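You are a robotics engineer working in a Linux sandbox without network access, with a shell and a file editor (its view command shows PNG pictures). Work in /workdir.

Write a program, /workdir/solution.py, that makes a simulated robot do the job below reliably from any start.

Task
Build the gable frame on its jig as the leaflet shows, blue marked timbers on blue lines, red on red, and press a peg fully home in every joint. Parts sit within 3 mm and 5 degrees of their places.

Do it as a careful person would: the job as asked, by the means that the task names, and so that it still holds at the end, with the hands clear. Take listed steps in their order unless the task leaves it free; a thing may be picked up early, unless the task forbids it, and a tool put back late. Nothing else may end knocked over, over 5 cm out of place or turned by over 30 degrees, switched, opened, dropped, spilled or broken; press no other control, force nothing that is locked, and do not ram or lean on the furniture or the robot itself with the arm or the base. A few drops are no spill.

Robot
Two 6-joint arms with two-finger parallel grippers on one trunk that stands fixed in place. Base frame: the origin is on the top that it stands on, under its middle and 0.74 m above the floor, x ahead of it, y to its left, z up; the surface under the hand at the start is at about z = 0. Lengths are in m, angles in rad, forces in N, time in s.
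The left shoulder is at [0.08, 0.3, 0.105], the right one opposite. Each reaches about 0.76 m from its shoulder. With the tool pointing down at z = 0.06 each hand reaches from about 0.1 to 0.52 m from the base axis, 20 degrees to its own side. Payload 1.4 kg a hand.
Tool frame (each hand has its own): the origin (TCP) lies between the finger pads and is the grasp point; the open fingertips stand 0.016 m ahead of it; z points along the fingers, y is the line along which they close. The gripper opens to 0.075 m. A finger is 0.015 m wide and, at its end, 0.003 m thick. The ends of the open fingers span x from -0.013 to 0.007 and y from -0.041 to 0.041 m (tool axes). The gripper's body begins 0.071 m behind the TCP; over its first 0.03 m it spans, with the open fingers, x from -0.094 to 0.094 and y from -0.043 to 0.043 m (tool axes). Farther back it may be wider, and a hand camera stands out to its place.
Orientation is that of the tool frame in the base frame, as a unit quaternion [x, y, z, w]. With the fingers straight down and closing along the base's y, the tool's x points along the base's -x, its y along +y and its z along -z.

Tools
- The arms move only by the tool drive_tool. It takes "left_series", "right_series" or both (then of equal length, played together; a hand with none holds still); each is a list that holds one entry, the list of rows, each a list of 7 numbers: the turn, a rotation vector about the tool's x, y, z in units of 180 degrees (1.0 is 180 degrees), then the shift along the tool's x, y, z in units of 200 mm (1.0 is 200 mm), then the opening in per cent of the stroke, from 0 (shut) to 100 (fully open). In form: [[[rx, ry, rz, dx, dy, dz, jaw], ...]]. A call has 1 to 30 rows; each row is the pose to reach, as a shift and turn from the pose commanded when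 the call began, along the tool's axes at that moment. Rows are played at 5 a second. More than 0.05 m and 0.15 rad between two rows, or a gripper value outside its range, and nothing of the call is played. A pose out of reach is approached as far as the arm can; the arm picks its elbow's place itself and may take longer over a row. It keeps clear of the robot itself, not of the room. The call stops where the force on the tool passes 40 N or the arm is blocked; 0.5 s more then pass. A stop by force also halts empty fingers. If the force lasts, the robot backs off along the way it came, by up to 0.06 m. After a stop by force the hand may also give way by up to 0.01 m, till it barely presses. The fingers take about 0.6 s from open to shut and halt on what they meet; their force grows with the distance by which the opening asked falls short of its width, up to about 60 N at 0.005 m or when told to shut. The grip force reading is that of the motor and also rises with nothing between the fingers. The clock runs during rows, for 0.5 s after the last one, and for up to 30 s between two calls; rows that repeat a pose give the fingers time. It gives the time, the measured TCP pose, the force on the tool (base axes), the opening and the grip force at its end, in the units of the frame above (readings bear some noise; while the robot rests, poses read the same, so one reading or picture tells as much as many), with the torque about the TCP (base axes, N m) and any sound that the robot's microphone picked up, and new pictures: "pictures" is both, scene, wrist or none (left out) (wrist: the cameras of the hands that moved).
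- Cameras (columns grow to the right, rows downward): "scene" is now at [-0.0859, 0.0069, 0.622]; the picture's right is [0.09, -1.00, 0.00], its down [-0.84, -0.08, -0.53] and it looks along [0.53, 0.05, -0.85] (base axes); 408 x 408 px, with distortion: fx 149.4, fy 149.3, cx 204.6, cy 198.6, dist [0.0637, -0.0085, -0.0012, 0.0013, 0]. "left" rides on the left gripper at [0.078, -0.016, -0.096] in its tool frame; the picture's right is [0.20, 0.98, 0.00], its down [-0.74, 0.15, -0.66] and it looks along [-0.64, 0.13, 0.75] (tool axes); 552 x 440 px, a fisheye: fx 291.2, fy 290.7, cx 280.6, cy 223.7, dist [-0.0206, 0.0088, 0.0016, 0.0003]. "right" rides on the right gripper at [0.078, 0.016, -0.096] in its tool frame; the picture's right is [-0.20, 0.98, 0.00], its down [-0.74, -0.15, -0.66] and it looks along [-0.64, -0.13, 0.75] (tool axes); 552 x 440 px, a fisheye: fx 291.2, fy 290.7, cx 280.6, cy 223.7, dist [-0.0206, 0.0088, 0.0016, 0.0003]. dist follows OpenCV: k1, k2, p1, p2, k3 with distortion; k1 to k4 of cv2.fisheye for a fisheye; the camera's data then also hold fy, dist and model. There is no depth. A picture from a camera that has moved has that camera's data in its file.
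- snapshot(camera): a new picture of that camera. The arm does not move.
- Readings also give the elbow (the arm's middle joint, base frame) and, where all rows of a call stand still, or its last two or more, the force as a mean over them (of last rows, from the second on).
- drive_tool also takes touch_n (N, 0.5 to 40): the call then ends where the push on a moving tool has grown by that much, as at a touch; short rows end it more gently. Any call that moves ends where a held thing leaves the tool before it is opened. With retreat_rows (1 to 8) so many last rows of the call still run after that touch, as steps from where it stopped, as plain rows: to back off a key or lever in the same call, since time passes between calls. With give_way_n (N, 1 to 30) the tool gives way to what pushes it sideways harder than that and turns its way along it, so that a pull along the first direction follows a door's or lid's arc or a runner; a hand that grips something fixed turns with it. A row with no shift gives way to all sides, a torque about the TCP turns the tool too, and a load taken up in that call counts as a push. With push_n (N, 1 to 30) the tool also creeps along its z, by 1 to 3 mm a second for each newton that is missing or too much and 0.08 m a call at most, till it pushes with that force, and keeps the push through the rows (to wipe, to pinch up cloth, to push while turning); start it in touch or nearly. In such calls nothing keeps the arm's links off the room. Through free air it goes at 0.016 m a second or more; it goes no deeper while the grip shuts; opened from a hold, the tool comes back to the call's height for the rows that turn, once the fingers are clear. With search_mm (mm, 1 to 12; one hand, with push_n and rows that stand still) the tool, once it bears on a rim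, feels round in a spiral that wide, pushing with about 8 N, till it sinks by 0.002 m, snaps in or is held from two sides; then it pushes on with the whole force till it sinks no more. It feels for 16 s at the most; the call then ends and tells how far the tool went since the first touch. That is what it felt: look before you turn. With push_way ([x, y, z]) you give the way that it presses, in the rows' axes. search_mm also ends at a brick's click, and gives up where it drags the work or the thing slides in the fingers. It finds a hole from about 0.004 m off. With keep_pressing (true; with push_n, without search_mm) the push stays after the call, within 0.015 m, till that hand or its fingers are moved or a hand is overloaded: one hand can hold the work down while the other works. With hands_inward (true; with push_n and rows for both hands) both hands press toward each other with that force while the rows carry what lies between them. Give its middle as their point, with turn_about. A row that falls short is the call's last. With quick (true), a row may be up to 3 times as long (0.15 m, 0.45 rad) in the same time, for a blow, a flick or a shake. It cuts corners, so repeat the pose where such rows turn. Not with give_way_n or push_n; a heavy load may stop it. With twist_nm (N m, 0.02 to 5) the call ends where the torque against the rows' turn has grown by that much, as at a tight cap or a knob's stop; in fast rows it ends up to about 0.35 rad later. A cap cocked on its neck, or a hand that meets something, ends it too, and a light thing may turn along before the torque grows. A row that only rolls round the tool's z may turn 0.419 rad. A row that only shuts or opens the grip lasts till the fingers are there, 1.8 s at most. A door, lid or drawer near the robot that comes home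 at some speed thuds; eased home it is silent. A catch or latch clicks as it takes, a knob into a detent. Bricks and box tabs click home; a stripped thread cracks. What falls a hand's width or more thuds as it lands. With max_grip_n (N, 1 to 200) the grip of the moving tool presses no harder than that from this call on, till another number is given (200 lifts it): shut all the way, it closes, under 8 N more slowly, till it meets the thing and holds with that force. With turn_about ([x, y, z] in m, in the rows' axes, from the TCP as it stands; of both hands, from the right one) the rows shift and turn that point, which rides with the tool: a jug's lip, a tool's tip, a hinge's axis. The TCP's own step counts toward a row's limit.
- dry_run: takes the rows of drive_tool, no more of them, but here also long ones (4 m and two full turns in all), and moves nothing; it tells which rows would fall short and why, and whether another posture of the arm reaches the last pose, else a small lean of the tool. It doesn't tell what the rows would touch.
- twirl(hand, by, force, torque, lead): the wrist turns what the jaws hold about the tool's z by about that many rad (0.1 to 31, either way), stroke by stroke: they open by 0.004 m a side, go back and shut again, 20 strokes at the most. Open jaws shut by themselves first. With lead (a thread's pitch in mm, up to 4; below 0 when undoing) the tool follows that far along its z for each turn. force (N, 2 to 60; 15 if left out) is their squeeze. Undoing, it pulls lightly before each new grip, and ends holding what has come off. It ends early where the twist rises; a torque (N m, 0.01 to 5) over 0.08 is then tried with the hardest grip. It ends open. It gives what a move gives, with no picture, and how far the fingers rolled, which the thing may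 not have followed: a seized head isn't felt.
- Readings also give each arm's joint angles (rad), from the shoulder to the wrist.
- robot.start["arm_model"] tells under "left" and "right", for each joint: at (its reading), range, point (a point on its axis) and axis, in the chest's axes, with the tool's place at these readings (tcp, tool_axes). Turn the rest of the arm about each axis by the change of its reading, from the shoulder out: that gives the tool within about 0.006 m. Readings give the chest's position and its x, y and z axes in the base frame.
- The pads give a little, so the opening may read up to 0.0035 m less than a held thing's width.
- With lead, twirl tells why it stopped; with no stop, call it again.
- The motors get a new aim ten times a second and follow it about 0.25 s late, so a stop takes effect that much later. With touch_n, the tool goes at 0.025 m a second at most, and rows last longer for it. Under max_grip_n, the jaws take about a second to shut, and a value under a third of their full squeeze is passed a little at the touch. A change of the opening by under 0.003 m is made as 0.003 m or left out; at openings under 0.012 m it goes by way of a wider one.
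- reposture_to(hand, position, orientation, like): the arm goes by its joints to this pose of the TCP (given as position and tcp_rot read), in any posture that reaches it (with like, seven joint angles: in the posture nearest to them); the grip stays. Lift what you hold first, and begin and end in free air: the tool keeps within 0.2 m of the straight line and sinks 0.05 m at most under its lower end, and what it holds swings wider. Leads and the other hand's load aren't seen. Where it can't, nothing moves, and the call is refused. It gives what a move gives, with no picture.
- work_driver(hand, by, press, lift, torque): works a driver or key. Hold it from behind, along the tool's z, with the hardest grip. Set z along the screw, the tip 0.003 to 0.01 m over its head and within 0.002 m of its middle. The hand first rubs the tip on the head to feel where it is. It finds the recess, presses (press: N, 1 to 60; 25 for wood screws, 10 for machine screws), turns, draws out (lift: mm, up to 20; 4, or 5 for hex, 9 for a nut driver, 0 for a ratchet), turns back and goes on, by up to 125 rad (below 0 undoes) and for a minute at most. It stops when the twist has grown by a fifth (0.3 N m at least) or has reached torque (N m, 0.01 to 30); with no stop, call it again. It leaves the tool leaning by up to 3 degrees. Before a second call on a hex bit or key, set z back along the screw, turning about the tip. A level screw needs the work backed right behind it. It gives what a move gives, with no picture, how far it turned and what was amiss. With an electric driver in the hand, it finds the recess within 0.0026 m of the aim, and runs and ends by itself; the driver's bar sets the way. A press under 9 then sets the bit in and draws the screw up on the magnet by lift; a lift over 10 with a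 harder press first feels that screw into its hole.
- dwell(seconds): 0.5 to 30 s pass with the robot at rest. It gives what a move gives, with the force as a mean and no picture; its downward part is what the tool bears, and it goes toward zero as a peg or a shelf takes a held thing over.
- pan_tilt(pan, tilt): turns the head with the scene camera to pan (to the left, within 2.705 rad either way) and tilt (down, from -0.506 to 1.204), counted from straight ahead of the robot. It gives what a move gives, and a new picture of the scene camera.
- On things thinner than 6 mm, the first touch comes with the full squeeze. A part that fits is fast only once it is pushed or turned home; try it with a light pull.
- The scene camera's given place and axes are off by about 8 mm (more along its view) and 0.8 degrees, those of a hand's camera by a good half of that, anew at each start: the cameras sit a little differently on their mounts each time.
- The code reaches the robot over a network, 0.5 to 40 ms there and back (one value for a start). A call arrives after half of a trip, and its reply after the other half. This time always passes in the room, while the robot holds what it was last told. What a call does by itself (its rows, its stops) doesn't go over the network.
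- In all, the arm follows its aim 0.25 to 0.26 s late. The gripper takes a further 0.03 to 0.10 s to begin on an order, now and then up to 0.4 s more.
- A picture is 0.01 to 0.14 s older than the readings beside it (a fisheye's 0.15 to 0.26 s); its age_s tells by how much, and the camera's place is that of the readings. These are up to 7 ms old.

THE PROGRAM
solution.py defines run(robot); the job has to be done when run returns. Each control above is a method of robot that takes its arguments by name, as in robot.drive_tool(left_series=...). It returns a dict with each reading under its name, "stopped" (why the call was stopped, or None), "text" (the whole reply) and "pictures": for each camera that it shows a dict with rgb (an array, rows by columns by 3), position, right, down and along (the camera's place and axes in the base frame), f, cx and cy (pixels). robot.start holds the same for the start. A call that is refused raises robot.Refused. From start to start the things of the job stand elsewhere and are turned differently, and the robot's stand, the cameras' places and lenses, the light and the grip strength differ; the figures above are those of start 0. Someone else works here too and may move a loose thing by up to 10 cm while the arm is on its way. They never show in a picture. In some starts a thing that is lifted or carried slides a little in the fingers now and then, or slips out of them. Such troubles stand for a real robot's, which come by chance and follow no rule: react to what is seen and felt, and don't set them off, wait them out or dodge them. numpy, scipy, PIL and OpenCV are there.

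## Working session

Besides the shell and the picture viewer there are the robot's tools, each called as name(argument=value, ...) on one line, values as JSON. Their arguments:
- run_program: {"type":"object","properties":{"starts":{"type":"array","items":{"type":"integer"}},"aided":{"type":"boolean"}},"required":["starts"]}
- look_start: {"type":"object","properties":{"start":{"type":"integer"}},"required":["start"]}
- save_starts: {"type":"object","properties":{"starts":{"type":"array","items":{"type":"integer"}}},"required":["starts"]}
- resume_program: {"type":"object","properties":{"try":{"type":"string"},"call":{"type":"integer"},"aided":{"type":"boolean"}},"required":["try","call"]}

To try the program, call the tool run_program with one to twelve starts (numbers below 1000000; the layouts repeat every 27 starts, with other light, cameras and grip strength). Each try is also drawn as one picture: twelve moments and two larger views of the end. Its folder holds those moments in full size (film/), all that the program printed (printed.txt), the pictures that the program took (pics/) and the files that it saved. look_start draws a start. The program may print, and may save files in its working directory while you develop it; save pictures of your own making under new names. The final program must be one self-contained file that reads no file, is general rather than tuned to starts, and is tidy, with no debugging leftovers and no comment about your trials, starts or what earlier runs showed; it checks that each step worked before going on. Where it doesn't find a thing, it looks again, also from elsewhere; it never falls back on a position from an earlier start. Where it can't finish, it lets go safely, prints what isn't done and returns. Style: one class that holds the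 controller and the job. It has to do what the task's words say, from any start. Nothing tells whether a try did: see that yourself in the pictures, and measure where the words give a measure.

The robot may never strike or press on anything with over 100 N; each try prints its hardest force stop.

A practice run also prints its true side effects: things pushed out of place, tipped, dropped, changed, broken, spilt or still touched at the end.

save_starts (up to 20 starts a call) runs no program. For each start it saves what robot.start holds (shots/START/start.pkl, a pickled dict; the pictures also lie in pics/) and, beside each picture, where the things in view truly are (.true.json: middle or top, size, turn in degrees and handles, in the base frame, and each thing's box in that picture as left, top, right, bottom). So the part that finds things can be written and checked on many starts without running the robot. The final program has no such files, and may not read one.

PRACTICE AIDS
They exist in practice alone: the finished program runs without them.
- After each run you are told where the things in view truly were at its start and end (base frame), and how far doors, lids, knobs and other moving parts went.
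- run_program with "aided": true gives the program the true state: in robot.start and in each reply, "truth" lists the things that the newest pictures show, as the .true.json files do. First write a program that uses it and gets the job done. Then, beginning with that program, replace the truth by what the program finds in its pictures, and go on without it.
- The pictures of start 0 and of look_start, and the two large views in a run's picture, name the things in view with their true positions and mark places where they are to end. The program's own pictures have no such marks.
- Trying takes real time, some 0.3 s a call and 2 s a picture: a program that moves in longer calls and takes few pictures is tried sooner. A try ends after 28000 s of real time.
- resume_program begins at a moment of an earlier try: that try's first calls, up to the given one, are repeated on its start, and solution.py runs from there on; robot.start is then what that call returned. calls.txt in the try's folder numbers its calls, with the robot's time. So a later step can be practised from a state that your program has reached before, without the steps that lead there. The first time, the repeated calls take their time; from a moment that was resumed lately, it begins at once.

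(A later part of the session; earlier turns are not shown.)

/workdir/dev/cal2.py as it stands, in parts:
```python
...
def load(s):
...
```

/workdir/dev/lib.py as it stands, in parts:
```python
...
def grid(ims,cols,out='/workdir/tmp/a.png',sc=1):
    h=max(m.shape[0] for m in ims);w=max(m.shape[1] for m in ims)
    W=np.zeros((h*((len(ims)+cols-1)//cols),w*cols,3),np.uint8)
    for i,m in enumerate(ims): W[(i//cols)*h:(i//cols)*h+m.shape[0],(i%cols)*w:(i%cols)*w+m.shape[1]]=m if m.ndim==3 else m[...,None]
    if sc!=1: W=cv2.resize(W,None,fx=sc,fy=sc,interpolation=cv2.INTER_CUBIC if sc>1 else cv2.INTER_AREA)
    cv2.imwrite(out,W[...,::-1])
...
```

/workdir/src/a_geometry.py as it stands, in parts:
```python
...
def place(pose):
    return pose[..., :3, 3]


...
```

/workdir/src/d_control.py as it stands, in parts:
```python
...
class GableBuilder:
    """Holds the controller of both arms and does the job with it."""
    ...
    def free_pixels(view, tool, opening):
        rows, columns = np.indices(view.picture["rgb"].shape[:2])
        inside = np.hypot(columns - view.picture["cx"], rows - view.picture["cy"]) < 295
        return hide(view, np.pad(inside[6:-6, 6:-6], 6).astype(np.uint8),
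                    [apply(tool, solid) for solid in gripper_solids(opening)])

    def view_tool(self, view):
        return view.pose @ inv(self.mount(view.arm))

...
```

run_program(starts=[0,1,2,3,4,5,6,7,8,11,12,13], aided=true)

```text
start 0: the program ran to its end; ended at 147 s after 45 calls; force stops 0; side effects: none; picture: runs/008_start0/film.png
truly, at the start (base frame, m): tie beam middle [0.402, 0.338, 0.01], turned 1.0 degrees; collar beam middle [0.293, 0.577, 0.01], turned -66.0 degrees; blue marked post middle [0.234, 0.447, 0.01], turned 0.0 degrees; blue marked brace middle [0.398, -0.404, 0.01], turned -6.0 degrees; blue marked rafter middle [0.437, -0.159, 0.01], turned 2.0 degrees; red marked post middle [0.397, -0.206, 0.01], turned -1.0 degrees; red marked brace middle [0.483, 0.461, 0.01], turned 1.0 degrees; red marked rafter middle [0.374, 0.398, 0.01], turned 1.0 degrees; oak peg middle [0.229, -0.351, 0.007], turned 133.0 degrees; oak peg middle [0.182, 0.027, 0.007], turned 62.0 degrees; oak peg middle [0.345, -0.253, 0.007], turned 35.0 degrees; oak peg middle [0.417, -0.257, 0.007], turned -13.0 degrees; oak peg middle [0.207, -0.117, 0.011], turned 170.0 degrees; oak peg middle [0.628, -0.206, 0.007], turned -38.0 degrees; oak peg middle [0.285, -0.402, 0.007], turned 139.0 degrees; oak peg middle [0.512, -0.256, 0.007], turned -92.0 degrees
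truly, at the end (base frame, m): tie beam middle [0.402, 0.338, 0.01], turned 1.0 degrees; collar beam middle [0.293, 0.577, 0.01], turned -66.0 degrees; blue marked post middle [0.234, 0.447, 0.01], turned 0.0 degrees; blue marked brace middle [0.398, -0.404, 0.01], turned -6.0 degrees; blue marked rafter middle [0.437, -0.159, 0.01], turned 2.0 degrees; red marked post middle [0.397, -0.206, 0.01], turned -1.0 degrees; red marked brace middle [0.483, 0.461, 0.01], turned 1.0 degrees; red marked rafter middle [0.374, 0.398, 0.01], turned 1.0 degrees; oak peg middle [0.229, -0.351, 0.007], turned 133.0 degrees; oak peg middle [0.182, 0.027, 0.007], turned 62.0 degrees; oak peg middle [0.345, -0.253, 0.007], turned 35.0 degrees; oak peg middle [0.417, -0.257, 0.007], turned -13.0 degrees; oak peg middle [0.207, -0.117, 0.011], turned 170.0 degrees; oak peg middle [0.628, -0.206, 0.007], turned -38.0 degrees; oak peg middle [0.285, -0.402, 0.007], turned 139.0 degrees; oak peg middle [0.512, -0.256, 0.007], turned -92.0 degrees
left 8 [0.355 0.082 0.007] [0.412 0.096 0.   ] 11
right 16 [0.359 0.085 0.016] [0.412 0.096 0.   ] 20
[[ 19.   5.   2.  65.  -8. -11.   0.   0.   2.   3.   1.   0.  -1.  -4.  -0.   1.  -0.   0.   5.  -8.   1.   4.   0.  -3.]
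 [  8.  -2.  10. -11.  37. -54.   0.   1.   2.   3.   0.  -0.   5.  -1.   1.   2.  -4.  -1.  -3. -18.   0.  -2.  -0.  -2.]]
saved cal.pkl at call 20 clock 62.7 cpu 14
right 12 32
left 12 45
saved survey.pkl at call 45 clock 147.5 cpu 16

start 1: the program crashed; ended at 88 s after 29 calls; force stops 1, the hardest at 40 N; side effects: none; picture: runs/008_start1/film.png
truly, at the start (base frame, m): tie beam middle [0.353, 0.339, 0.01], turned -2.0 degrees; collar beam middle [0.46, 0.571, 0.01], turned 15.0 degrees; blue marked post middle [0.238, 0.472, 0.01], turned 13.0 degrees; blue marked brace middle [0.257, -0.221, 0.01], turned -1.0 degrees; blue marked rafter middle [0.348, -0.173, 0.01], turned -1.0 degrees; red marked post middle [0.448, -0.218, 0.01], turned 4.0 degrees; red marked brace middle [0.452, 0.461, 0.01], turned 18.0 degrees; red marked rafter middle [0.375, 0.385, 0.01], turned 0.0 degrees; oak peg middle [0.665, -0.311, 0.007], turned -69.0 degrees; oak peg middle [0.12, -0.199, 0.007], turned -81.0 degrees; oak peg middle [0.61, -0.184, 0.007], turned 90.0 degrees; oak peg middle [0.391, -0.267, 0.007], turned -9.0 degrees; oak peg middle [0.43, -0.371, 0.007], turned 64.0 degrees; oak peg middle [0.341, -0.262, 0.007], turned 3.0 degrees; oak peg middle [0.652, -0.189, 0.007], turned 106.0 degrees; oak peg middle [0.155, -0.26, 0.007], turned 176.0 degrees
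truly, at the end (base frame, m): tie beam middle [0.353, 0.339, 0.01], turned -2.0 degrees; collar beam middle [0.46, 0.571, 0.01], turned 15.0 degrees; blue marked post middle [0.238, 0.472, 0.01], turned 13.0 degrees; blue marked brace middle [0.257, -0.221, 0.01], turned -1.0 degrees; blue marked rafter middle [0.348, -0.173, 0.01], turned -1.0 degrees; red marked post middle [0.448, -0.218, 0.01], turned 4.0 degrees; red marked brace middle [0.452, 0.461, 0.01], turned 18.0 degrees; red marked rafter middle [0.375, 0.385, 0.01], turned 0.0 degrees; oak peg middle [0.665, -0.311, 0.007], turned -69.0 degrees; oak peg middle [0.12, -0.199, 0.007], turned -81.0 degrees; oak peg middle [0.61, -0.184, 0.007], turned 90.0 degrees; oak peg middle [0.391, -0.267, 0.007], turned -9.0 degrees; oak peg middle [0.43, -0.371, 0.007], turned 64.0 degrees; oak peg middle [0.341, -0.262, 0.007], turned 3.0 degrees; oak peg middle [0.652, -0.189, 0.007], turned 106.0 degrees; oak peg middle [0.155, -0.26, 0.007], turned 176.0 degrees
left 8 [0.355 0.079 0.008] [0.376 0.084 0.   ] 11
right 16 [ 0.35   0.077 -0.005] [0.376 0.084 0.   ] 22
[[ -9.   4.   2.  65. -15.  -0.   0.   1.   1.   2.   1.   0.   0.   4.  -3.   7.   4. -12.  -4. -15.  -1.  -1.   1.  -2.]
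 [ -0.  13.   2.  82. -12. -35.   0.   1.   1.   5.   0.   0.  -4.  -1.  -1.   2.   2.  -4.  -5. -21.  -0.   2.  -1.  -5.]]
saved cal.pkl at call 22 clock 66.0 cpu 14
   ! 29 drive_tool stopped in row 10 (right hand): the force on the tool passed its limit at 40 N (the readings are from after the stop); the commanded pose is now the measured one []
Traceback (most recent call last):
  File "solution.py", line 848, in run
    V=g.survey(arm,g.table_spots(arm),12); print(arm.hand,len(V),g.robot.n)
  File "solution.py", line 797, in survey
    views.append(self.travel(arm, tools[best], look=True))
                 ~~~~~~~~~~~^^^^^^^^^^^^^^^^^^^^^^^^^^^^^
  File "solution.py", line 738, in travel
    return self.follow(arm, np.transpose([np.interp(marks, rows, angles) for angles in path.T]), **options)
           ~~~~~~~~~~~^^^^^^^^^^^^^^^^^^^^^^^^^^^^^^^^^^^^^^^^^^^^^^^^^^^^^^^^^^^^^^^^^^^^^^^^^^^^^^^^^^^^^
  File "solution.py", line 684, in follow
    return self.drive(arm, aims, **options)
           ~~~~~~~~~~^^^^^^^^^^^^^^^^^^^^^^
  File "solution.py", line 674, in drive
    raise Trouble(f"the {arm.hand} arm stopped short ({self.reply['stopped'] or 'out of reach'})")
<run_path>.Trouble: the right arm stopped short (stopped in row 10 (right hand): the force on the tool passed its limit at 40 N (the readings are from after the stop); the commanded pose is now the measured one)

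start 2: the program ran to its end; ended at 167 s after 46 calls; force stops 0; side effects: none; picture: runs/008_start2/film.png
truly, at the start (base frame, m): tie beam middle [0.358, 0.317, 0.01], turned 1.0 degrees; collar beam middle [0.255, 0.578, 0.01], turned 79.0 degrees; blue marked post middle [0.123, 0.514, 0.01], turned 12.0 degrees; blue marked brace middle [0.235, -0.211, 0.01], turned 0.0 degrees; blue marked rafter middle [0.275, -0.17, 0.01], turned 0.0 degrees; red marked post middle [0.406, -0.214, 0.01], turned -4.0 degrees; red marked brace middle [0.476, 0.465, 0.01], turned 18.0 degrees; red marked rafter middle [0.239, 0.4, 0.01], turned -14.0 degrees; oak peg middle [0.456, -0.154, 0.007], turned 91.0 degrees; oak peg middle [-0.004, -0.198, 0.007], turned -41.0 degrees; oak peg middle [0.502, -0.373, 0.007], turned -125.0 degrees; oak peg middle [0.085, -0.066, 0.007], turned 155.0 degrees; oak peg middle [0.425, -0.373, 0.007], turned 2.0 degrees; oak peg middle [0.504, -0.267, 0.007], turned -10.0 degrees; oak peg middle [0.355, -0.392, 0.007], turned 163.0 degrees; oak peg middle [0.233, -0.402, 0.007], turned -68.0 degrees
truly, at the end (base frame, m): tie beam middle [0.358, 0.317, 0.01], turned 1.0 degrees; collar beam middle [0.255, 0.578, 0.01], turned 79.0 degrees; blue marked post middle [0.123, 0.514, 0.01], turned 12.0 degrees; blue marked brace middle [0.235, -0.211, 0.01], turned 0.0 degrees; blue marked rafter middle [0.275, -0.17, 0.01], turned 0.0 degrees; red marked post middle [0.406, -0.214, 0.01], turned -4.0 degrees; red marked brace middle [0.476, 0.465, 0.01], turned 18.0 degrees; red marked rafter middle [0.239, 0.4, 0.01], turned -14.0 degrees; oak peg middle [0.456, -0.154, 0.007], turned 91.0 degrees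; oak peg middle [-0.004, -0.198, 0.007], turned -41.0 degrees; oak peg middle [0.155, -0.387, 0.007], turned -5.0 degrees; oak peg middle [0.502, -0.373, 0.007], turned -125.0 degrees; oak peg middle [0.085, -0.066, 0.007], turned 155.0 degrees; oak peg middle [0.425, -0.373, 0.007], turned 2.0 degrees; oak peg middle [0.504, -0.267, 0.007], turned -10.0 degrees; oak peg middle [0.355, -0.392, 0.007], turned 163.0 degrees
left 8 [0.257 0.082 0.008] [0.276 0.072 0.   ] 11
right 16 [0.262 0.083 0.017] [0.276 0.072 0.   ] 20
[[  8.  -5.  15.  36.  10.  21.   0.   1.   3.   2.   1.  -0.  -2.   3.  -0.   0.   1.   2.  -4. -12.   0.   4.  -1.  -3.]
 [ 22.  -5.  -1. -13. -15.  -5.   0.   1.   1.   1.   1.   0.   2.  -4.   1.   2.  -2.  -5.   1.  -8.   1.  -3.   1.  -3.]]
saved cal.pkl at call 20 clock 64.7 cpu 16
right 12 32
left 12 46
saved survey.pkl at call 46 clock 167.1 cpu 18

start 3: the program ran to its end; ended at 144 s after 44 calls; force stops 0; side effects: none; picture: runs/008_start3/film.png
truly, at the start (base frame, m): tie beam middle [0.345, 0.332, 0.01], turned -4.0 degrees; collar beam middle [0.248, 0.523, 0.01], turned 18.0 degrees; blue marked post middle [0.257, 0.433, 0.01], turned -2.0 degrees; blue marked brace middle [0.201, -0.225, 0.01], turned -4.0 degrees; blue marked rafter middle [0.337, -0.17, 0.01], turned -5.0 degrees; red marked post middle [0.415, -0.225, 0.01], turned 0.0 degrees; red marked brace middle [0.581, 0.41, 0.01], turned 0.0 degrees; red marked rafter middle [0.313, 0.386, 0.01], turned 2.0 degrees; oak peg middle [0.336, -0.397, 0.007], turned 64.0 degrees; oak peg middle [0.522, -0.224, 0.007], turned -114.0 degrees; oak peg middle [0.456, -0.409, 0.007], turned -143.0 degrees; oak peg middle [0.544, -0.174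, 0.007], turned -171.0 degrees; oak peg middle [0.405, -0.256, 0.006], turned 30.0 degrees; oak peg middle [0.533, -0.053, 0.006], turned -20.0 degrees; oak peg middle [0.237, -0.426, 0.007], turned -132.0 degrees; oak peg middle [0.449, -0.287, 0.007], turned 134.0 degrees
truly, at the end (base frame, m): tie beam middle [0.345, 0.332, 0.01], turned -4.0 degrees; collar beam middle [0.248, 0.523, 0.01], turned 18.0 degrees; blue marked post middle [0.257, 0.433, 0.01], turned -2.0 degrees; blue marked brace middle [0.201, -0.225, 0.01], turned -4.0 degrees; blue marked rafter middle [0.337, -0.17, 0.01], turned -5.0 degrees; red marked post middle [0.415, -0.225, 0.01], turned 0.0 degrees; red marked brace middle [0.581, 0.41, 0.01], turned 0.0 degrees; red marked rafter middle [0.313, 0.386, 0.01], turned 2.0 degrees; oak peg middle [0.336, -0.397, 0.007], turned 64.0 degrees; oak peg middle [0.522, -0.224, 0.007], turned -114.0 degrees; oak peg middle [0.456, -0.409, 0.007], turned -143.0 degrees; oak peg middle [0.544, -0.174, 0.007], turned -171.0 degrees; oak peg middle [0.405, -0.256, 0.006], turned 30.0 degrees; oak peg middle [0.533, -0.053, 0.006], turned -20.0 degrees; oak peg middle [0.237, -0.426, 0.007], turned -132.0 degrees; oak peg middle [0.449, -0.287, 0.007], turned 134.0 degrees
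left 8 [ 0.312  0.074 -0.007] [0.312 0.064 0.   ] 11
right 16 [ 0.313  0.076 -0.003] [0.312 0.064 0.   ] 20
[[  2.   4.   1.  21. -30. -12.   0.   1.   1.   2.   1.   0.  -3.  -2.   1.   6.  -3.  -3.  -1. -11.   0.   0.   0.  -2.]
 [ -1.  -2.  -1.  29.  -4. -69.   0.   1.  -1.   1.   1.  -0.  -5.  -1.   0.   2.  -2.  -5.   2.  -6.  -0.  -0.  -0.  -3.]]
saved cal.pkl at call 20 clock 64.3 cpu 16
right 12 32
left 11 44
saved survey.pkl at call 44 clock 144.4 cpu 18

start 4: the program ran to its end; ended at 143 s after 45 calls; force stops 0; side effects: none; picture: runs/008_start4/film.png
truly, at the start (base frame, m): tie beam middle [0.397, 0.324, 0.01], turned -5.0 degrees; collar beam middle [0.433, 0.538, 0.01], turned 100.0 degrees; blue marked post middle [0.292, 0.452, 0.01], turned 20.0 degrees; blue marked brace middle [0.279, -0.223, 0.01], turned -2.0 degrees; blue marked rafter middle [0.362, -0.158, 0.01], turned 0.0 degrees; red marked post middle [0.575, -0.265, 0.01], turned 103.0 degrees; red marked rafter middle [0.375, 0.385, 0.01], turned 0.0 degrees; oak peg middle [0.441, -0.404, 0.007], turned -3.0 degrees; oak peg middle [0.189, -0.276, 0.007], turned -126.0 degrees; oak peg middle [0.549, -0.134, 0.006], turned -66.0 degrees; oak peg middle [0.136, -0.242, 0.007], turned -57.0 degrees; oak peg middle [0.521, -0.284, 0.007], turned -82.0 degrees; oak peg middle [0.384, -0.213, 0.007], turned 160.0 degrees; oak peg middle [0.147, -0.172, 0.007], turned -101.0 degrees; oak peg middle [0.281, -0.458, 0.007], turned 74.0 degrees; peg block middle [0.375, -0.31, 0.013], turned -90.0 degrees
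truly, at the end (base frame, m): tie beam middle [0.397, 0.324, 0.01], turned -5.0 degrees; collar beam middle [0.433, 0.538, 0.01], turned 100.0 degrees; blue marked brace middle [0.279, -0.223, 0.01], turned -2.0 degrees; blue marked rafter middle [0.362, -0.158, 0.01], turned 0.0 degrees; red marked post middle [0.575, -0.265, 0.01], turned 103.0 degrees; red marked brace middle [0.628, 0.486, 0.01], turned 166.0 degrees; red marked rafter middle [0.375, 0.385, 0.01], turned 0.0 degrees; oak peg middle [0.57, -0.429, 0.007], turned 30.0 degrees; oak peg middle [0.441, -0.404, 0.007], turned -3.0 degrees; oak peg middle [0.189, -0.276, 0.007], turned -126.0 degrees; oak peg middle [0.549, -0.134, 0.006], turned -66.0 degrees; oak peg middle [0.136, -0.242, 0.007], turned -57.0 degrees; oak peg middle [0.521, -0.284, 0.007], turned -82.0 degrees; oak peg middle [0.169, -0.322, 0.007], turned -167.0 degrees; oak peg middle [0.126, -0.379, 0.007], turned 113.0 degrees; oak peg middle [0.384, -0.213, 0.007], turned 160.0 degrees
left 8 [0.358 0.08  0.005] [0.372 0.076 0.   ] 11
right 16 [0.359 0.079 0.004] [0.372 0.076 0.   ] 20
[[ -1.   2.   7.  41.  -6.  -5.   0.   1.   2.   2.   1.  -0.  -8.  -4.  -1.   3.   2.  -5.  -4. -19.  -0.   2.  -0.  -3.]
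 [ 11.  14.  -4.  35. -23. -43.   0.   0.   0.   2.   1.  -0.  -2.  -6.   0.   2.  -2.  -6.  -3. -18.   1.  -1.   0.  -3.]]
saved cal.pkl at call 20 clock 62.0 cpu 14
right 12 32
left 11 45
saved survey.pkl at call 45 clock 142.8 cpu 16

start 5: the program ran to its end; ended at 150 s after 45 calls; force stops 0; side effects: none; picture: runs/008_start5/film.png
truly, at the start (base frame, m): tie beam middle [0.366, 0.273, 0.01], turned -1.0 degrees; collar beam middle [0.296, 0.436, 0.01], turned -4.0 degrees; blue marked post middle [0.459, 0.533, 0.01], turned -26.0 degrees; blue marked brace middle [0.286, -0.284, 0.01], turned 1.0 degrees; blue marked rafter middle [0.369, -0.23, 0.01], turned -1.0 degrees; red marked post middle [0.465, -0.275, 0.01], turned 0.0 degrees; red marked brace middle [0.575, 0.394, 0.01], turned -13.0 degrees; red marked rafter middle [0.354, 0.33, 0.01], turned -4.0 degrees; oak peg middle [0.636, -0.271, 0.007], turned 82.0 degrees; oak peg middle [0.168, -0.408, 0.007], turned -118.0 degrees; oak peg middle [0.158, -0.304, 0.007], turned 76.0 degrees; oak peg middle [0.169, -0.21, 0.007], turned -67.0 degrees; oak peg middle [0.117, -0.051, 0.007], turned -73.0 degrees; oak peg middle [0.47, -0.444, 0.007], turned 47.0 degrees; oak peg middle [0.441, -0.187, 0.007], turned -168.0 degrees; oak peg middle [0.348, -0.483, 0.007], turned -123.0 degrees
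truly, at the end (base frame, m): tie beam middle [0.366, 0.273, 0.01], turned -1.0 degrees; collar beam middle [0.296, 0.436, 0.01], turned -4.0 degrees; blue marked post middle [0.459, 0.533, 0.01], turned -26.0 degrees; blue marked brace middle [0.286, -0.284, 0.01], turned 1.0 degrees; blue marked rafter middle [0.369, -0.23, 0.01], turned -1.0 degrees; red marked post middle [0.465, -0.275, 0.01], turned 0.0 degrees; red marked brace middle [0.575, 0.394, 0.01], turned -13.0 degrees; red marked rafter middle [0.354, 0.33, 0.01], turned -4.0 degrees; oak peg middle [0.636, -0.271, 0.007], turned 82.0 degrees; oak peg middle [0.168, -0.408, 0.007], turned -118.0 degrees; oak peg middle [0.158, -0.304, 0.007], turned 76.0 degrees; oak peg middle [0.169, -0.21, 0.007], turned -67.0 degrees; oak peg middle [0.117, -0.051, 0.007], turned -73.0 degrees; oak peg middle [0.47, -0.444, 0.007], turned 47.0 degrees; oak peg middle [0.441, -0.187, 0.007], turned -168.0 degrees; oak peg middle [0.348, -0.483, 0.007], turned -123.0 degrees
left 8 [ 0.382  0.027 -0.004] [0.36  0.044 0.   ] 11
right 16 [ 0.369  0.023 -0.028] [0.36  0.044 0.   ] 20
[[-19.   3.   3. -65. -26. -13.   0.   1.   0.   2.   1.  -0.   2.   1.  -1.  -3.   1.  -6.   2. -17.  -1.  -7.   4.  -0.]
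 [-32.   8.   2.  62.  22.  67.   0.   1.   1.   1.   1.   0.   1.   2.   0.  -4.   1.  -2.  -3. -16.  -2.   6.  -3.  -2.]]
saved cal.pkl at call 20 clock 64.3 cpu 15
right 12 33
left 11 45
saved survey.pkl at call 45 clock 150.4 cpu 17

start 6: the program ran to its end; ended at 147 s after 46 calls; force stops 0; side effects: none; picture: runs/008_start6/film.png
truly, at the start (base frame, m): tie beam middle [0.412, 0.325, 0.01], turned -1.0 degrees; collar beam middle [0.385, 0.606, 0.01], turned 174.0 degrees; blue marked post middle [0.251, 0.493, 0.01], turned -32.0 degrees; blue marked brace middle [0.218, -0.222, 0.01], turned -11.0 degrees; blue marked rafter middle [0.375, -0.17, 0.01], turned 0.0 degrees; red marked post middle [0.572, -0.229, 0.01], turned -173.0 degrees; red marked brace middle [0.447, 0.454, 0.01], turned 2.0 degrees; red marked rafter middle [0.394, 0.38, 0.01], turned 2.0 degrees; oak peg middle [0.244, -0.417, 0.007], turned -5.0 degrees; oak peg middle [0.189, -0.35, 0.007], turned 141.0 degrees; oak peg middle [0.408, -0.229, 0.007], turned 66.0 degrees; oak peg middle [0.325, -0.141, 0.006], turned -111.0 degrees; oak peg middle [0.296, -0.405, 0.007], turned 80.0 degrees; oak peg middle [0.46, -0.129, 0.014], turned -68.0 degrees; oak peg middle [0.347, -0.44, 0.007], turned -156.0 degrees; oak peg middle [0.523, -0.324, 0.007], turned -3.0 degrees
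truly, at the end (base frame, m): tie beam middle [0.412, 0.325, 0.01], turned -1.0 degrees; collar beam middle [0.385, 0.606, 0.01], turned 174.0 degrees; blue marked post middle [0.251, 0.493, 0.01], turned -32.0 degrees; blue marked brace middle [0.218, -0.222, 0.01], turned -11.0 degrees; blue marked rafter middle [0.375, -0.17, 0.01], turned 0.0 degrees; red marked post middle [0.572, -0.229, 0.01], turned -173.0 degrees; red marked brace middle [0.447, 0.454, 0.01], turned 2.0 degrees; red marked rafter middle [0.394, 0.38, 0.01], turned 2.0 degrees; oak peg middle [0.244, -0.417, 0.007], turned -5.0 degrees; oak peg middle [0.189, -0.35, 0.007], turned 141.0 degrees; oak peg middle [0.408, -0.229, 0.007], turned 66.0 degrees; oak peg middle [0.325, -0.141, 0.006], turned -111.0 degrees; oak peg middle [0.296, -0.405, 0.007], turned 80.0 degrees; oak peg middle [0.46, -0.129, 0.014], turned -68.0 degrees; oak peg middle [0.347, -0.44, 0.007], turned -156.0 degrees; oak peg middle [0.523, -0.324, 0.007], turned -3.0 degrees
left 8 [0.362 0.081 0.009] [0.372 0.088 0.   ] 11
right 16 [0.364 0.082 0.009] [0.372 0.088 0.   ] 20
[[  2.   1.  -0.  42.  24. -94.   0.   1.   1.   2.   1.   0.  -4.  -3.  -3.  -2.   3.  -1.  -2.  -6.   0.   2.   1.  -3.]
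 [ 17.  -9.   0.  -9. -14.  17.   0.   1.   2.   4.   0.  -0.   2.  -2.  -2.  -1.   5.  -2.  -1. -11.   1.  -2.  -1.  -2.]]
saved cal.pkl at call 20 clock 62.5 cpu 14
right 12 32
left 12 46
saved survey.pkl at call 46 clock 147.4 cpu 15

start 7: the program ran to its end; ended at 144 s after 43 calls; force stops 0; side effects: none; picture: runs/008_start7/film.png
truly, at the start (base frame, m): tie beam middle [0.388, 0.344, 0.01], turned -1.0 degrees; collar beam middle [0.289, 0.502, 0.01], turned -2.0 degrees; blue marked post middle [0.375, 0.584, 0.01], turned -18.0 degrees; blue marked brace middle [0.285, -0.225, 0.01], turned 0.0 degrees; blue marked rafter middle [0.308, -0.18, 0.01], turned -3.0 degrees; red marked post middle [0.578, -0.252, 0.01], turned 25.0 degrees; red marked brace middle [0.471, 0.442, 0.01], turned -1.0 degrees; red marked rafter middle [0.385, 0.388, 0.01], turned 1.0 degrees; oak peg middle [0.12, -0.141, 0.007], turned 103.0 degrees; oak peg middle [0.3, -0.264, 0.007], turned -19.0 degrees; oak peg middle [0.446, -0.404, 0.007], turned -148.0 degrees; oak peg middle [0.415, -0.132, 0.012], turned -70.0 degrees; oak peg middle [0.347, -0.135, 0.012], turned -99.0 degrees; oak peg middle [0.492, -0.143, 0.006], turned -99.0 degrees; oak peg middle [0.563, -0.146, 0.006], turned 126.0 degrees; oak peg middle [0.474, -0.214, 0.007], turned -54.0 degrees
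truly, at the end (base frame, m): tie beam middle [0.388, 0.344, 0.01], turned -1.0 degrees; collar beam middle [0.289, 0.502, 0.01], turned -2.0 degrees; blue marked post middle [0.375, 0.584, 0.01], turned -18.0 degrees; blue marked brace middle [0.285, -0.225, 0.01], turned 0.0 degrees; blue marked rafter middle [0.308, -0.18, 0.01], turned -3.0 degrees; red marked post middle [0.578, -0.252, 0.01], turned 25.0 degrees; red marked brace middle [0.471, 0.442, 0.01], turned -1.0 degrees; red marked rafter middle [0.385, 0.388, 0.01], turned 1.0 degrees; oak peg middle [0.12, -0.141, 0.007], turned 103.0 degrees; oak peg middle [0.3, -0.264, 0.007], turned -19.0 degrees; oak peg middle [0.446, -0.404, 0.007], turned -148.0 degrees; oak peg middle [0.168, -0.418, 0.007], turned -169.0 degrees; oak peg middle [0.415, -0.132, 0.012], turned -70.0 degrees; oak peg middle [0.347, -0.135, 0.012], turned -99.0 degrees; oak peg middle [0.492, -0.143, 0.006], turned -99.0 degrees; oak peg middle [0.563, -0.146, 0.006], turned 126.0 degrees
left 8 [ 0.373  0.078 -0.008] [0.364 0.084 0.   ] 11
right 16 [0.379 0.082 0.007] [0.364 0.084 0.   ] 20
[[ 16.  -1.  -1. -22. -25.   4.   0.   1.   0.   2.   1.  -0.  -8.  -0.   0.   1.  -1.  -0.  -0.  -8.   1.   2.  -0.  -1.]
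 [ 10.  -6.   6. -64. -13.  -5.   0.   1.  -0.   1.   0.  -0.  -4.  -0.   0.  -2.  -1.   6.   3.  -5.   1.  -3.   0.  -1.]]
saved cal.pkl at call 20 clock 63.2 cpu 15
right 12 32
left 10 43
saved survey.pkl at call 43 clock 143.5 cpu 17

start 8: the program ran to its end; ended at 140 s after 43 calls; force stops 0; side effects: none; picture: runs/008_start8/film.png
truly, at the start (base frame, m): tie beam middle [0.381, 0.318, 0.01], turned -2.0 degrees; collar beam middle [0.439, 0.567, 0.01], turned 170.0 degrees; blue marked post middle [0.295, 0.559, 0.01], turned -85.0 degrees; blue marked brace middle [0.285, -0.225, 0.01], turned 0.0 degrees; blue marked rafter middle [0.375, -0.17, 0.01], turned 0.0 degrees; red marked post middle [0.463, -0.224, 0.01], turned 0.0 degrees; red marked brace middle [0.487, 0.489, 0.01], turned 18.0 degrees; red marked rafter middle [0.313, 0.409, 0.01], turned -3.0 degrees; oak peg middle [0.416, -0.135, 0.006], turned -66.0 degrees; oak peg middle [0.161, -0.287, 0.007], turned -175.0 degrees; oak peg middle [0.123, -0.191, 0.007], turned 85.0 degrees; oak peg middle [0.577, -0.356, 0.007], turned -60.0 degrees; oak peg middle [0.402, -0.463, 0.007], turned -4.0 degrees; oak peg middle [0.499, -0.139, 0.007], turned -167.0 degrees; oak peg middle [0.543, -0.171, 0.007], turned 23.0 degrees; oak peg middle [0.198, -0.379, 0.007], turned 51.0 degrees
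truly, at the end (base frame, m): tie beam middle [0.381, 0.318, 0.01], turned -2.0 degrees; collar beam middle [0.439, 0.567, 0.01], turned 170.0 degrees; blue marked post middle [0.295, 0.559, 0.01], turned -85.0 degrees; blue marked brace middle [0.285, -0.225, 0.01], turned 0.0 degrees; blue marked rafter middle [0.375, -0.17, 0.01], turned 0.0 degrees; red marked post middle [0.463, -0.224, 0.01], turned 0.0 degrees; red marked brace middle [0.487, 0.489, 0.01], turned 18.0 degrees; red marked rafter middle [0.313, 0.409, 0.01], turned -3.0 degrees; oak peg middle [0.416, -0.135, 0.006], turned -66.0 degrees; oak peg middle [0.161, -0.287, 0.007], turned -175.0 degrees; oak peg middle [0.123, -0.191, 0.007], turned 85.0 degrees; oak peg middle [0.577, -0.356, 0.007], turned -60.0 degrees; oak peg middle [0.402, -0.463, 0.007], turned -4.0 degrees; oak peg middle [0.499, -0.139, 0.007], turned -167.0 degrees; oak peg middle [0.543, -0.171, 0.007], turned 23.0 degrees; oak peg middle [0.198, -0.379, 0.007], turned 51.0 degrees
left 8 [0.357 0.08  0.001] [0.364 0.08  0.   ] 11
right 16 [0.364 0.086 0.015] [0.364 0.08  0.   ] 20
[[ 15.   2.   4.  44.  -8.  17.   0.   1.   1.   4.   1.   0.   2.   6.   4.   9.  -8. -11.   0. -13.   1.   3.   1.  -2.]
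 [ 14.  -3.   1. -19.  11.  22.   0.   1.   0.   2.   1.  -0.   5.  -4.   1.   1.  -1.  -2.  -6. -11.   1.  -3.  -1.  -1.]]
saved cal.pkl at call 20 clock 61.8 cpu 13
right 12 32
left 9 43
saved survey.pkl at call 43 clock 140.1 cpu 15

start 11: the program ran to its end; ended at 157 s after 45 calls; force stops 0; side effects: none; picture: runs/008_start11/film.png
truly, at the start (base frame, m): tie beam middle [0.388, 0.264, 0.01], turned -1.0 degrees; collar beam middle [0.38, 0.504, 0.01], turned 150.0 degrees; blue marked post middle [0.192, 0.336, 0.01], turned 15.0 degrees; blue marked brace middle [0.293, -0.278, 0.01], turned 3.0 degrees; blue marked rafter middle [0.374, -0.232, 0.01], turned 2.0 degrees; red marked post middle [0.483, -0.281, 0.01], turned -5.0 degrees; red marked brace middle [0.556, 0.383, 0.01], turned -10.0 degrees; red marked rafter middle [0.458, 0.324, 0.01], turned -1.0 degrees; oak peg middle [0.168, -0.107, 0.007], turned 104.0 degrees; oak peg middle [0.17, -0.253, 0.007], turned 111.0 degrees; oak peg middle [0.207, -0.425, 0.007], turned -65.0 degrees; oak peg middle [0.669, -0.238, 0.007], turned -76.0 degrees; oak peg middle [0.269, -0.443, 0.007], turned 22.0 degrees; oak peg middle [0.622, -0.254, 0.007], turned 149.0 degrees; oak peg middle [0.165, -0.345, 0.007], turned 100.0 degrees; oak peg middle [0.551, -0.186, 0.007], turned -18.0 degrees
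truly, at the end (base frame, m): tie beam middle [0.388, 0.264, 0.01], turned -1.0 degrees; collar beam middle [0.38, 0.504, 0.01], turned 150.0 degrees; blue marked post middle [0.192, 0.336, 0.01], turned 15.0 degrees; blue marked brace middle [0.293, -0.278, 0.01], turned 3.0 degrees; blue marked rafter middle [0.374, -0.232, 0.01], turned 2.0 degrees; red marked post middle [0.483, -0.281, 0.01], turned -5.0 degrees; red marked brace middle [0.556, 0.383, 0.01], turned -10.0 degrees; red marked rafter middle [0.458, 0.324, 0.01], turned -1.0 degrees; oak peg middle [0.168, -0.107, 0.007], turned 104.0 degrees; oak peg middle [0.17, -0.253, 0.007], turned 111.0 degrees; oak peg middle [0.207, -0.425, 0.007], turned -65.0 degrees; oak peg middle [0.669, -0.238, 0.007], turned -76.0 degrees; oak peg middle [0.269, -0.443, 0.007], turned 22.0 degrees; oak peg middle [0.622, -0.254, 0.007], turned 149.0 degrees; oak peg middle [0.165, -0.345, 0.007], turned 100.0 degrees; oak peg middle [0.551, -0.186, 0.007], turned -18.0 degrees
left 8 [0.383 0.036 0.012] [0.376 0.064 0.   ] 11
right 16 [ 0.372  0.023 -0.013] [0.376 0.064 0.   ] 20
[[ -19.   -1.   10.  -55.   33.  -15.    0.    1.   -0.    1.    1.   -0.  -10.    6.   -1.   -1.    2.   -2.   -2.  -11.   -1.   -4.   -4.    0.]
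 [  -8.    7.    7.   12.  -32. -118.    0.    0.    1.    2.    0.   -0.   -3.   -2.   -1.   -0.   -1.    3.   -5.  -21.   -1.    4.    5.   -3.]]
saved cal.pkl at call 20 clock 65.0 cpu 16
right 12 32
left 11 45
saved survey.pkl at call 45 clock 157.1 cpu 17

start 12: the program ran to its end; ended at 146 s after 44 calls; force stops 0; side effects: none; picture: runs/008_start12/film.png
truly, at the start (base frame, m): tie beam middle [0.421, 0.33, 0.01], turned -3.0 degrees; collar beam middle [0.162, 0.501, 0.01], turned 8.0 degrees; blue marked post middle [0.358, 0.493, 0.01], turned 10.0 degrees; blue marked brace middle [0.264, -0.237, 0.01], turned 9.0 degrees; blue marked rafter middle [0.375, -0.17, 0.01], turned 0.0 degrees; red marked post middle [0.583, -0.234, 0.01], turned 118.0 degrees; red marked brace middle [0.549, 0.462, 0.01], turned -8.0 degrees; red marked rafter middle [0.407, 0.385, 0.01], turned 3.0 degrees; oak peg middle [0.435, -0.224, 0.007], turned 116.0 degrees; oak peg middle [0.205, -0.333, 0.007], turned -80.0 degrees; oak peg middle [0.448, -0.395, 0.007], turned -22.0 degrees; oak peg middle [0.102, -0.092, 0.007], turned 15.0 degrees; oak peg middle [0.215, -0.425, 0.007], turned -94.0 degrees; oak peg middle [0.304, -0.4, 0.007], turned -148.0 degrees; oak peg middle [0.151, -0.252, 0.007], turned 63.0 degrees; oak peg middle [0.452, -0.442, 0.007], turned -40.0 degrees
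truly, at the end (base frame, m): tie beam middle [0.421, 0.33, 0.01], turned -3.0 degrees; collar beam middle [0.162, 0.501, 0.01], turned 8.0 degrees; blue marked post middle [0.358, 0.493, 0.01], turned 10.0 degrees; blue marked brace middle [0.264, -0.237, 0.01], turned 9.0 degrees; blue marked rafter middle [0.375, -0.17, 0.01], turned 0.0 degrees; red marked post middle [0.583, -0.234, 0.01], turned 118.0 degrees; red marked brace middle [0.549, 0.462, 0.01], turned -8.0 degrees; red marked rafter middle [0.407, 0.385, 0.01], turned 3.0 degrees; oak peg middle [0.435, -0.224, 0.007], turned 116.0 degrees; oak peg middle [0.205, -0.333, 0.007], turned -80.0 degrees; oak peg middle [0.448, -0.395, 0.007], turned -22.0 degrees; oak peg middle [0.102, -0.092, 0.007], turned 15.0 degrees; oak peg middle [0.215, -0.425, 0.007], turned -94.0 degrees; oak peg middle [0.304, -0.4, 0.007], turned -148.0 degrees; oak peg middle [0.151, -0.252, 0.007], turned 63.0 degrees; oak peg middle [0.452, -0.442, 0.007], turned -40.0 degrees
left 8 [0.359 0.083 0.012] [0.36  0.084 0.   ] 11
right 16 [0.362 0.085 0.016] [0.36  0.084 0.   ] 20
[[  2.   7.  10.  35.  35. -47.   0.   0.   2.   2.   1.  -0.   1.  -4.  -1.  -0.   0.  -5.   1. -21.   0.   2.   1.  -3.]
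 [ 17.  10.   7. -20.   5.  -2.   0.   0.   2.   2.   1.  -0.  -5.   1.  -1.  -1.   1.  -7.   1. -24.   1.  -2.  -1.  -1.]]
saved cal.pkl at call 20 clock 63.6 cpu 15
right 12 32
left 11 44
saved survey.pkl at call 44 clock 145.6 cpu 17

start 13: the program ran to its end; ended at 153 s after 48 calls; force stops 0; side effects: none; picture: runs/008_start13/film.png
truly, at the start (base frame, m): tie beam middle [0.467, 0.337, 0.01], turned 2.0 degrees; collar beam middle [0.415, 0.569, 0.01], turned 179.0 degrees; blue marked post middle [0.271, 0.48, 0.01], turned -159.0 degrees; blue marked brace middle [0.285, -0.225, 0.01], turned 0.0 degrees; blue marked rafter middle [0.342, -0.183, 0.01], turned -1.0 degrees; red marked post middle [0.674, -0.213, 0.01], turned -163.0 degrees; red marked brace middle [0.595, 0.484, 0.01], turned 130.0 degrees; red marked rafter middle [0.346, 0.387, 0.01], turned -1.0 degrees; oak peg middle [0.562, -0.197, 0.007], turned -124.0 degrees; oak peg middle [0.484, -0.133, 0.012], turned -85.0 degrees; oak peg middle [0.553, -0.276, 0.007], turned -163.0 degrees; oak peg middle [0.23, -0.286, 0.007], turned -49.0 degrees; oak peg middle [0.548, -0.347, 0.007], turned -40.0 degrees; oak peg middle [0.335, -0.401, 0.007], turned 19.0 degrees; oak peg middle [0.361, -0.131, 0.006], turned -84.0 degrees; oak peg middle [0.463, -0.422, 0.007], turned 24.0 degrees
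truly, at the end (base frame, m): tie beam middle [0.467, 0.337, 0.01], turned 2.0 degrees; collar beam middle [0.415, 0.569, 0.01], turned 179.0 degrees; blue marked post middle [0.271, 0.48, 0.01], turned -159.0 degrees; blue marked brace middle [0.285, -0.225, 0.01], turned 0.0 degrees; blue marked rafter middle [0.342, -0.183, 0.01], turned -1.0 degrees; red marked post middle [0.674, -0.213, 0.01], turned -163.0 degrees; red marked brace middle [0.595, 0.484, 0.01], turned 130.0 degrees; red marked rafter middle [0.346, 0.387, 0.01], turned -1.0 degrees; oak peg middle [0.562, -0.197, 0.007], turned -124.0 degrees; oak peg middle [0.163, -0.326, 0.007], turned 7.0 degrees; oak peg middle [0.484, -0.133, 0.012], turned -85.0 degrees; oak peg middle [0.553, -0.276, 0.007], turned -163.0 degrees; oak peg middle [0.23, -0.286, 0.007], turned -49.0 degrees; oak peg middle [0.335, -0.401, 0.007], turned 19.0 degrees; oak peg middle [0.361, -0.131, 0.006], turned -84.0 degrees; oak peg middle [0.463, -0.422, 0.007], turned 24.0 degrees
left 8 [ 0.36   0.074 -0.007] [0.376 0.088 0.   ] 11
right 16 [0.364 0.08  0.005] [0.376 0.088 0.   ] 20
[[ 19.  -3.  10.  17. -47. -46.   0.   1.   1.   2.   1.   0.  -5.  -7.  -1.  -1.   1.  -4.   3. -12.   1.   2.   3.  -1.]
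 [  2.  -1.  12. -16.  27. -18.   0.   1.   2.   1.   1.  -0.  -8.  -6.  -3.  -6.   4.  -1.  -5. -21.   0.  -2.  -3.  -1.]]
saved cal.pkl at call 20 clock 61.5 cpu 13
right 12 34
left 12 48
saved survey.pkl at call 48 clock 152.9 cpu 15
```

```bash
cd /workdir && cat >> dev/lib.py <<'EOF'
def state(run,name):
    g=GableBuilder.__new__(GableBuilder);g.__dict__.update(pickle.load(open(f'/workdir/runs/{run}/{name}','rb')));return g
def views(run,g,who=None,lo=0,hi=9999):
    out=[]
    for f in sorted(glob.glob(f'/workdir/runs/{run}/v/*.pkl')):
        if not lo<=int(f[-8:-4])<=hi: continue
        d=pickle.load(open(f,'rb'))
        if who and who not in d['who']: continue
        d['picture']['rgb']=cv2.imdecode(d.pop('png'),1);v=SimpleNamespace(**d);v.arm=g.left if v.hand=='left' else g.right
        v.free=g.free_pixels(v,g.view_tool(v),v.width);out.append(v)
    return out
EOF
python3 - <<'EOF'
exec(open('/workdir/dev/lib.py').read())
g=state('008_start1','cal.pkl');V=views('008_start1',g,'survey')
for v in V: print(v.n,place(g.view_tool(v)),v.q)
grid([v.picture['rgb'] for v in V]+[cv2.imread(f)[...,::-1] for f in sorted(glob.glob('runs/008_start1/film/*'))[-2:]],4)
EOF
tail -3 runs/008_start1/calls.txt | cut -c1-400; ls runs/008_start1/film
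```

```text
27 81.8 s drive_tool
28 85.4 s drive_tool
29 88.0 s drive_tool
00_0s.png
01_5s.png
02_16s.png
03_23s.png
04_29s.png
05_41s.png
06_50s.png
07_62s.png
08_69s.png
09_75s.png
10_88s.png
11_88s.pngTraceback (most recent call last):
  File "<stdin>", line 1, in <module>
  File "<string>", line 2, in <module>
  File "/workdir/src/e_motion.py", line 4
    def hull(self, arm, opening=None):
IndentationError: unexpected indent
```

View /workdir/tmp/a.png

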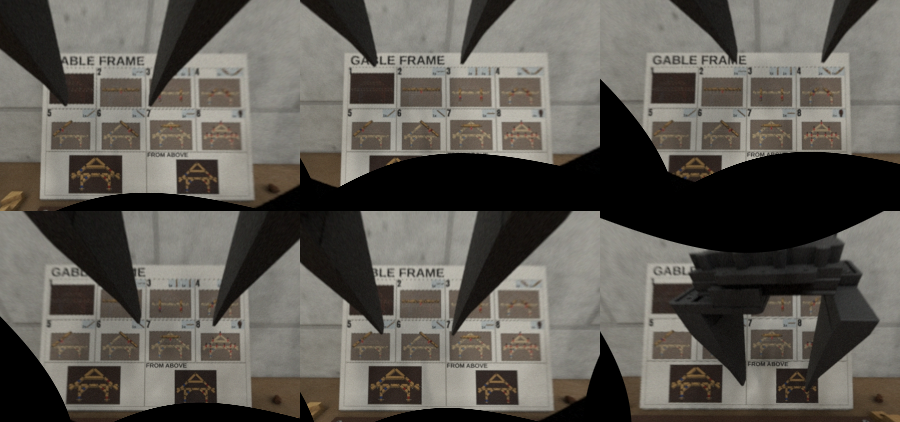

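```bash
cd /workdir && python3 - <<'EOF'
s=open('dev/lib.py').read().split('\n')
s[1]="open('/workdir/tmp/all.py','w').write(''.join(open(f).read() for f in sorted(glob.glob('/workdir/src/*.py'))));exec(compile(open('/workdir/tmp/all.py').read(),'/workdir/tmp/all.py','exec'))"
open('dev/lib.py','w').write('\n'.join(s))
EOF
python3 - <<'EOF'
exec(open('/workdir/dev/lib.py').read())
g=state('008_start1','cal.pkl');V=views('008_start1',g,'survey')
for v in V: print(v.n,place(g.view_tool(v)),v.q)
grid([v.picture['rgb'] for v in V]+[cv2.imread(f)[...,::-1] for f in sorted(glob.glob('runs/008_start1/film/*'))[-2:]],4)
EOF
```

```text
23 [ 0.479 -0.316  0.129] [-0.149  0.454  1.238  1.223  0.029  1.516]
24 [ 0.271 -0.432  0.129] [-0.727 -0.078  1.859  1.279 -0.001  1.457]
25 [ 0.327 -0.072  0.129] [0.576 0.303 1.431 1.315 0.035 1.517]
26 [ 0.137 -0.091  0.129] [ 0.963 -0.459  2.173  1.036  0.103  1.401]
27 [ 0.117 -0.488  0.129] [-1.4   -0.172  1.933  1.286 -0.008  0.699]
28 [ 0.542 -0.443  0.131] [-0.377  0.811  0.658  1.366  0.026  1.546]
```

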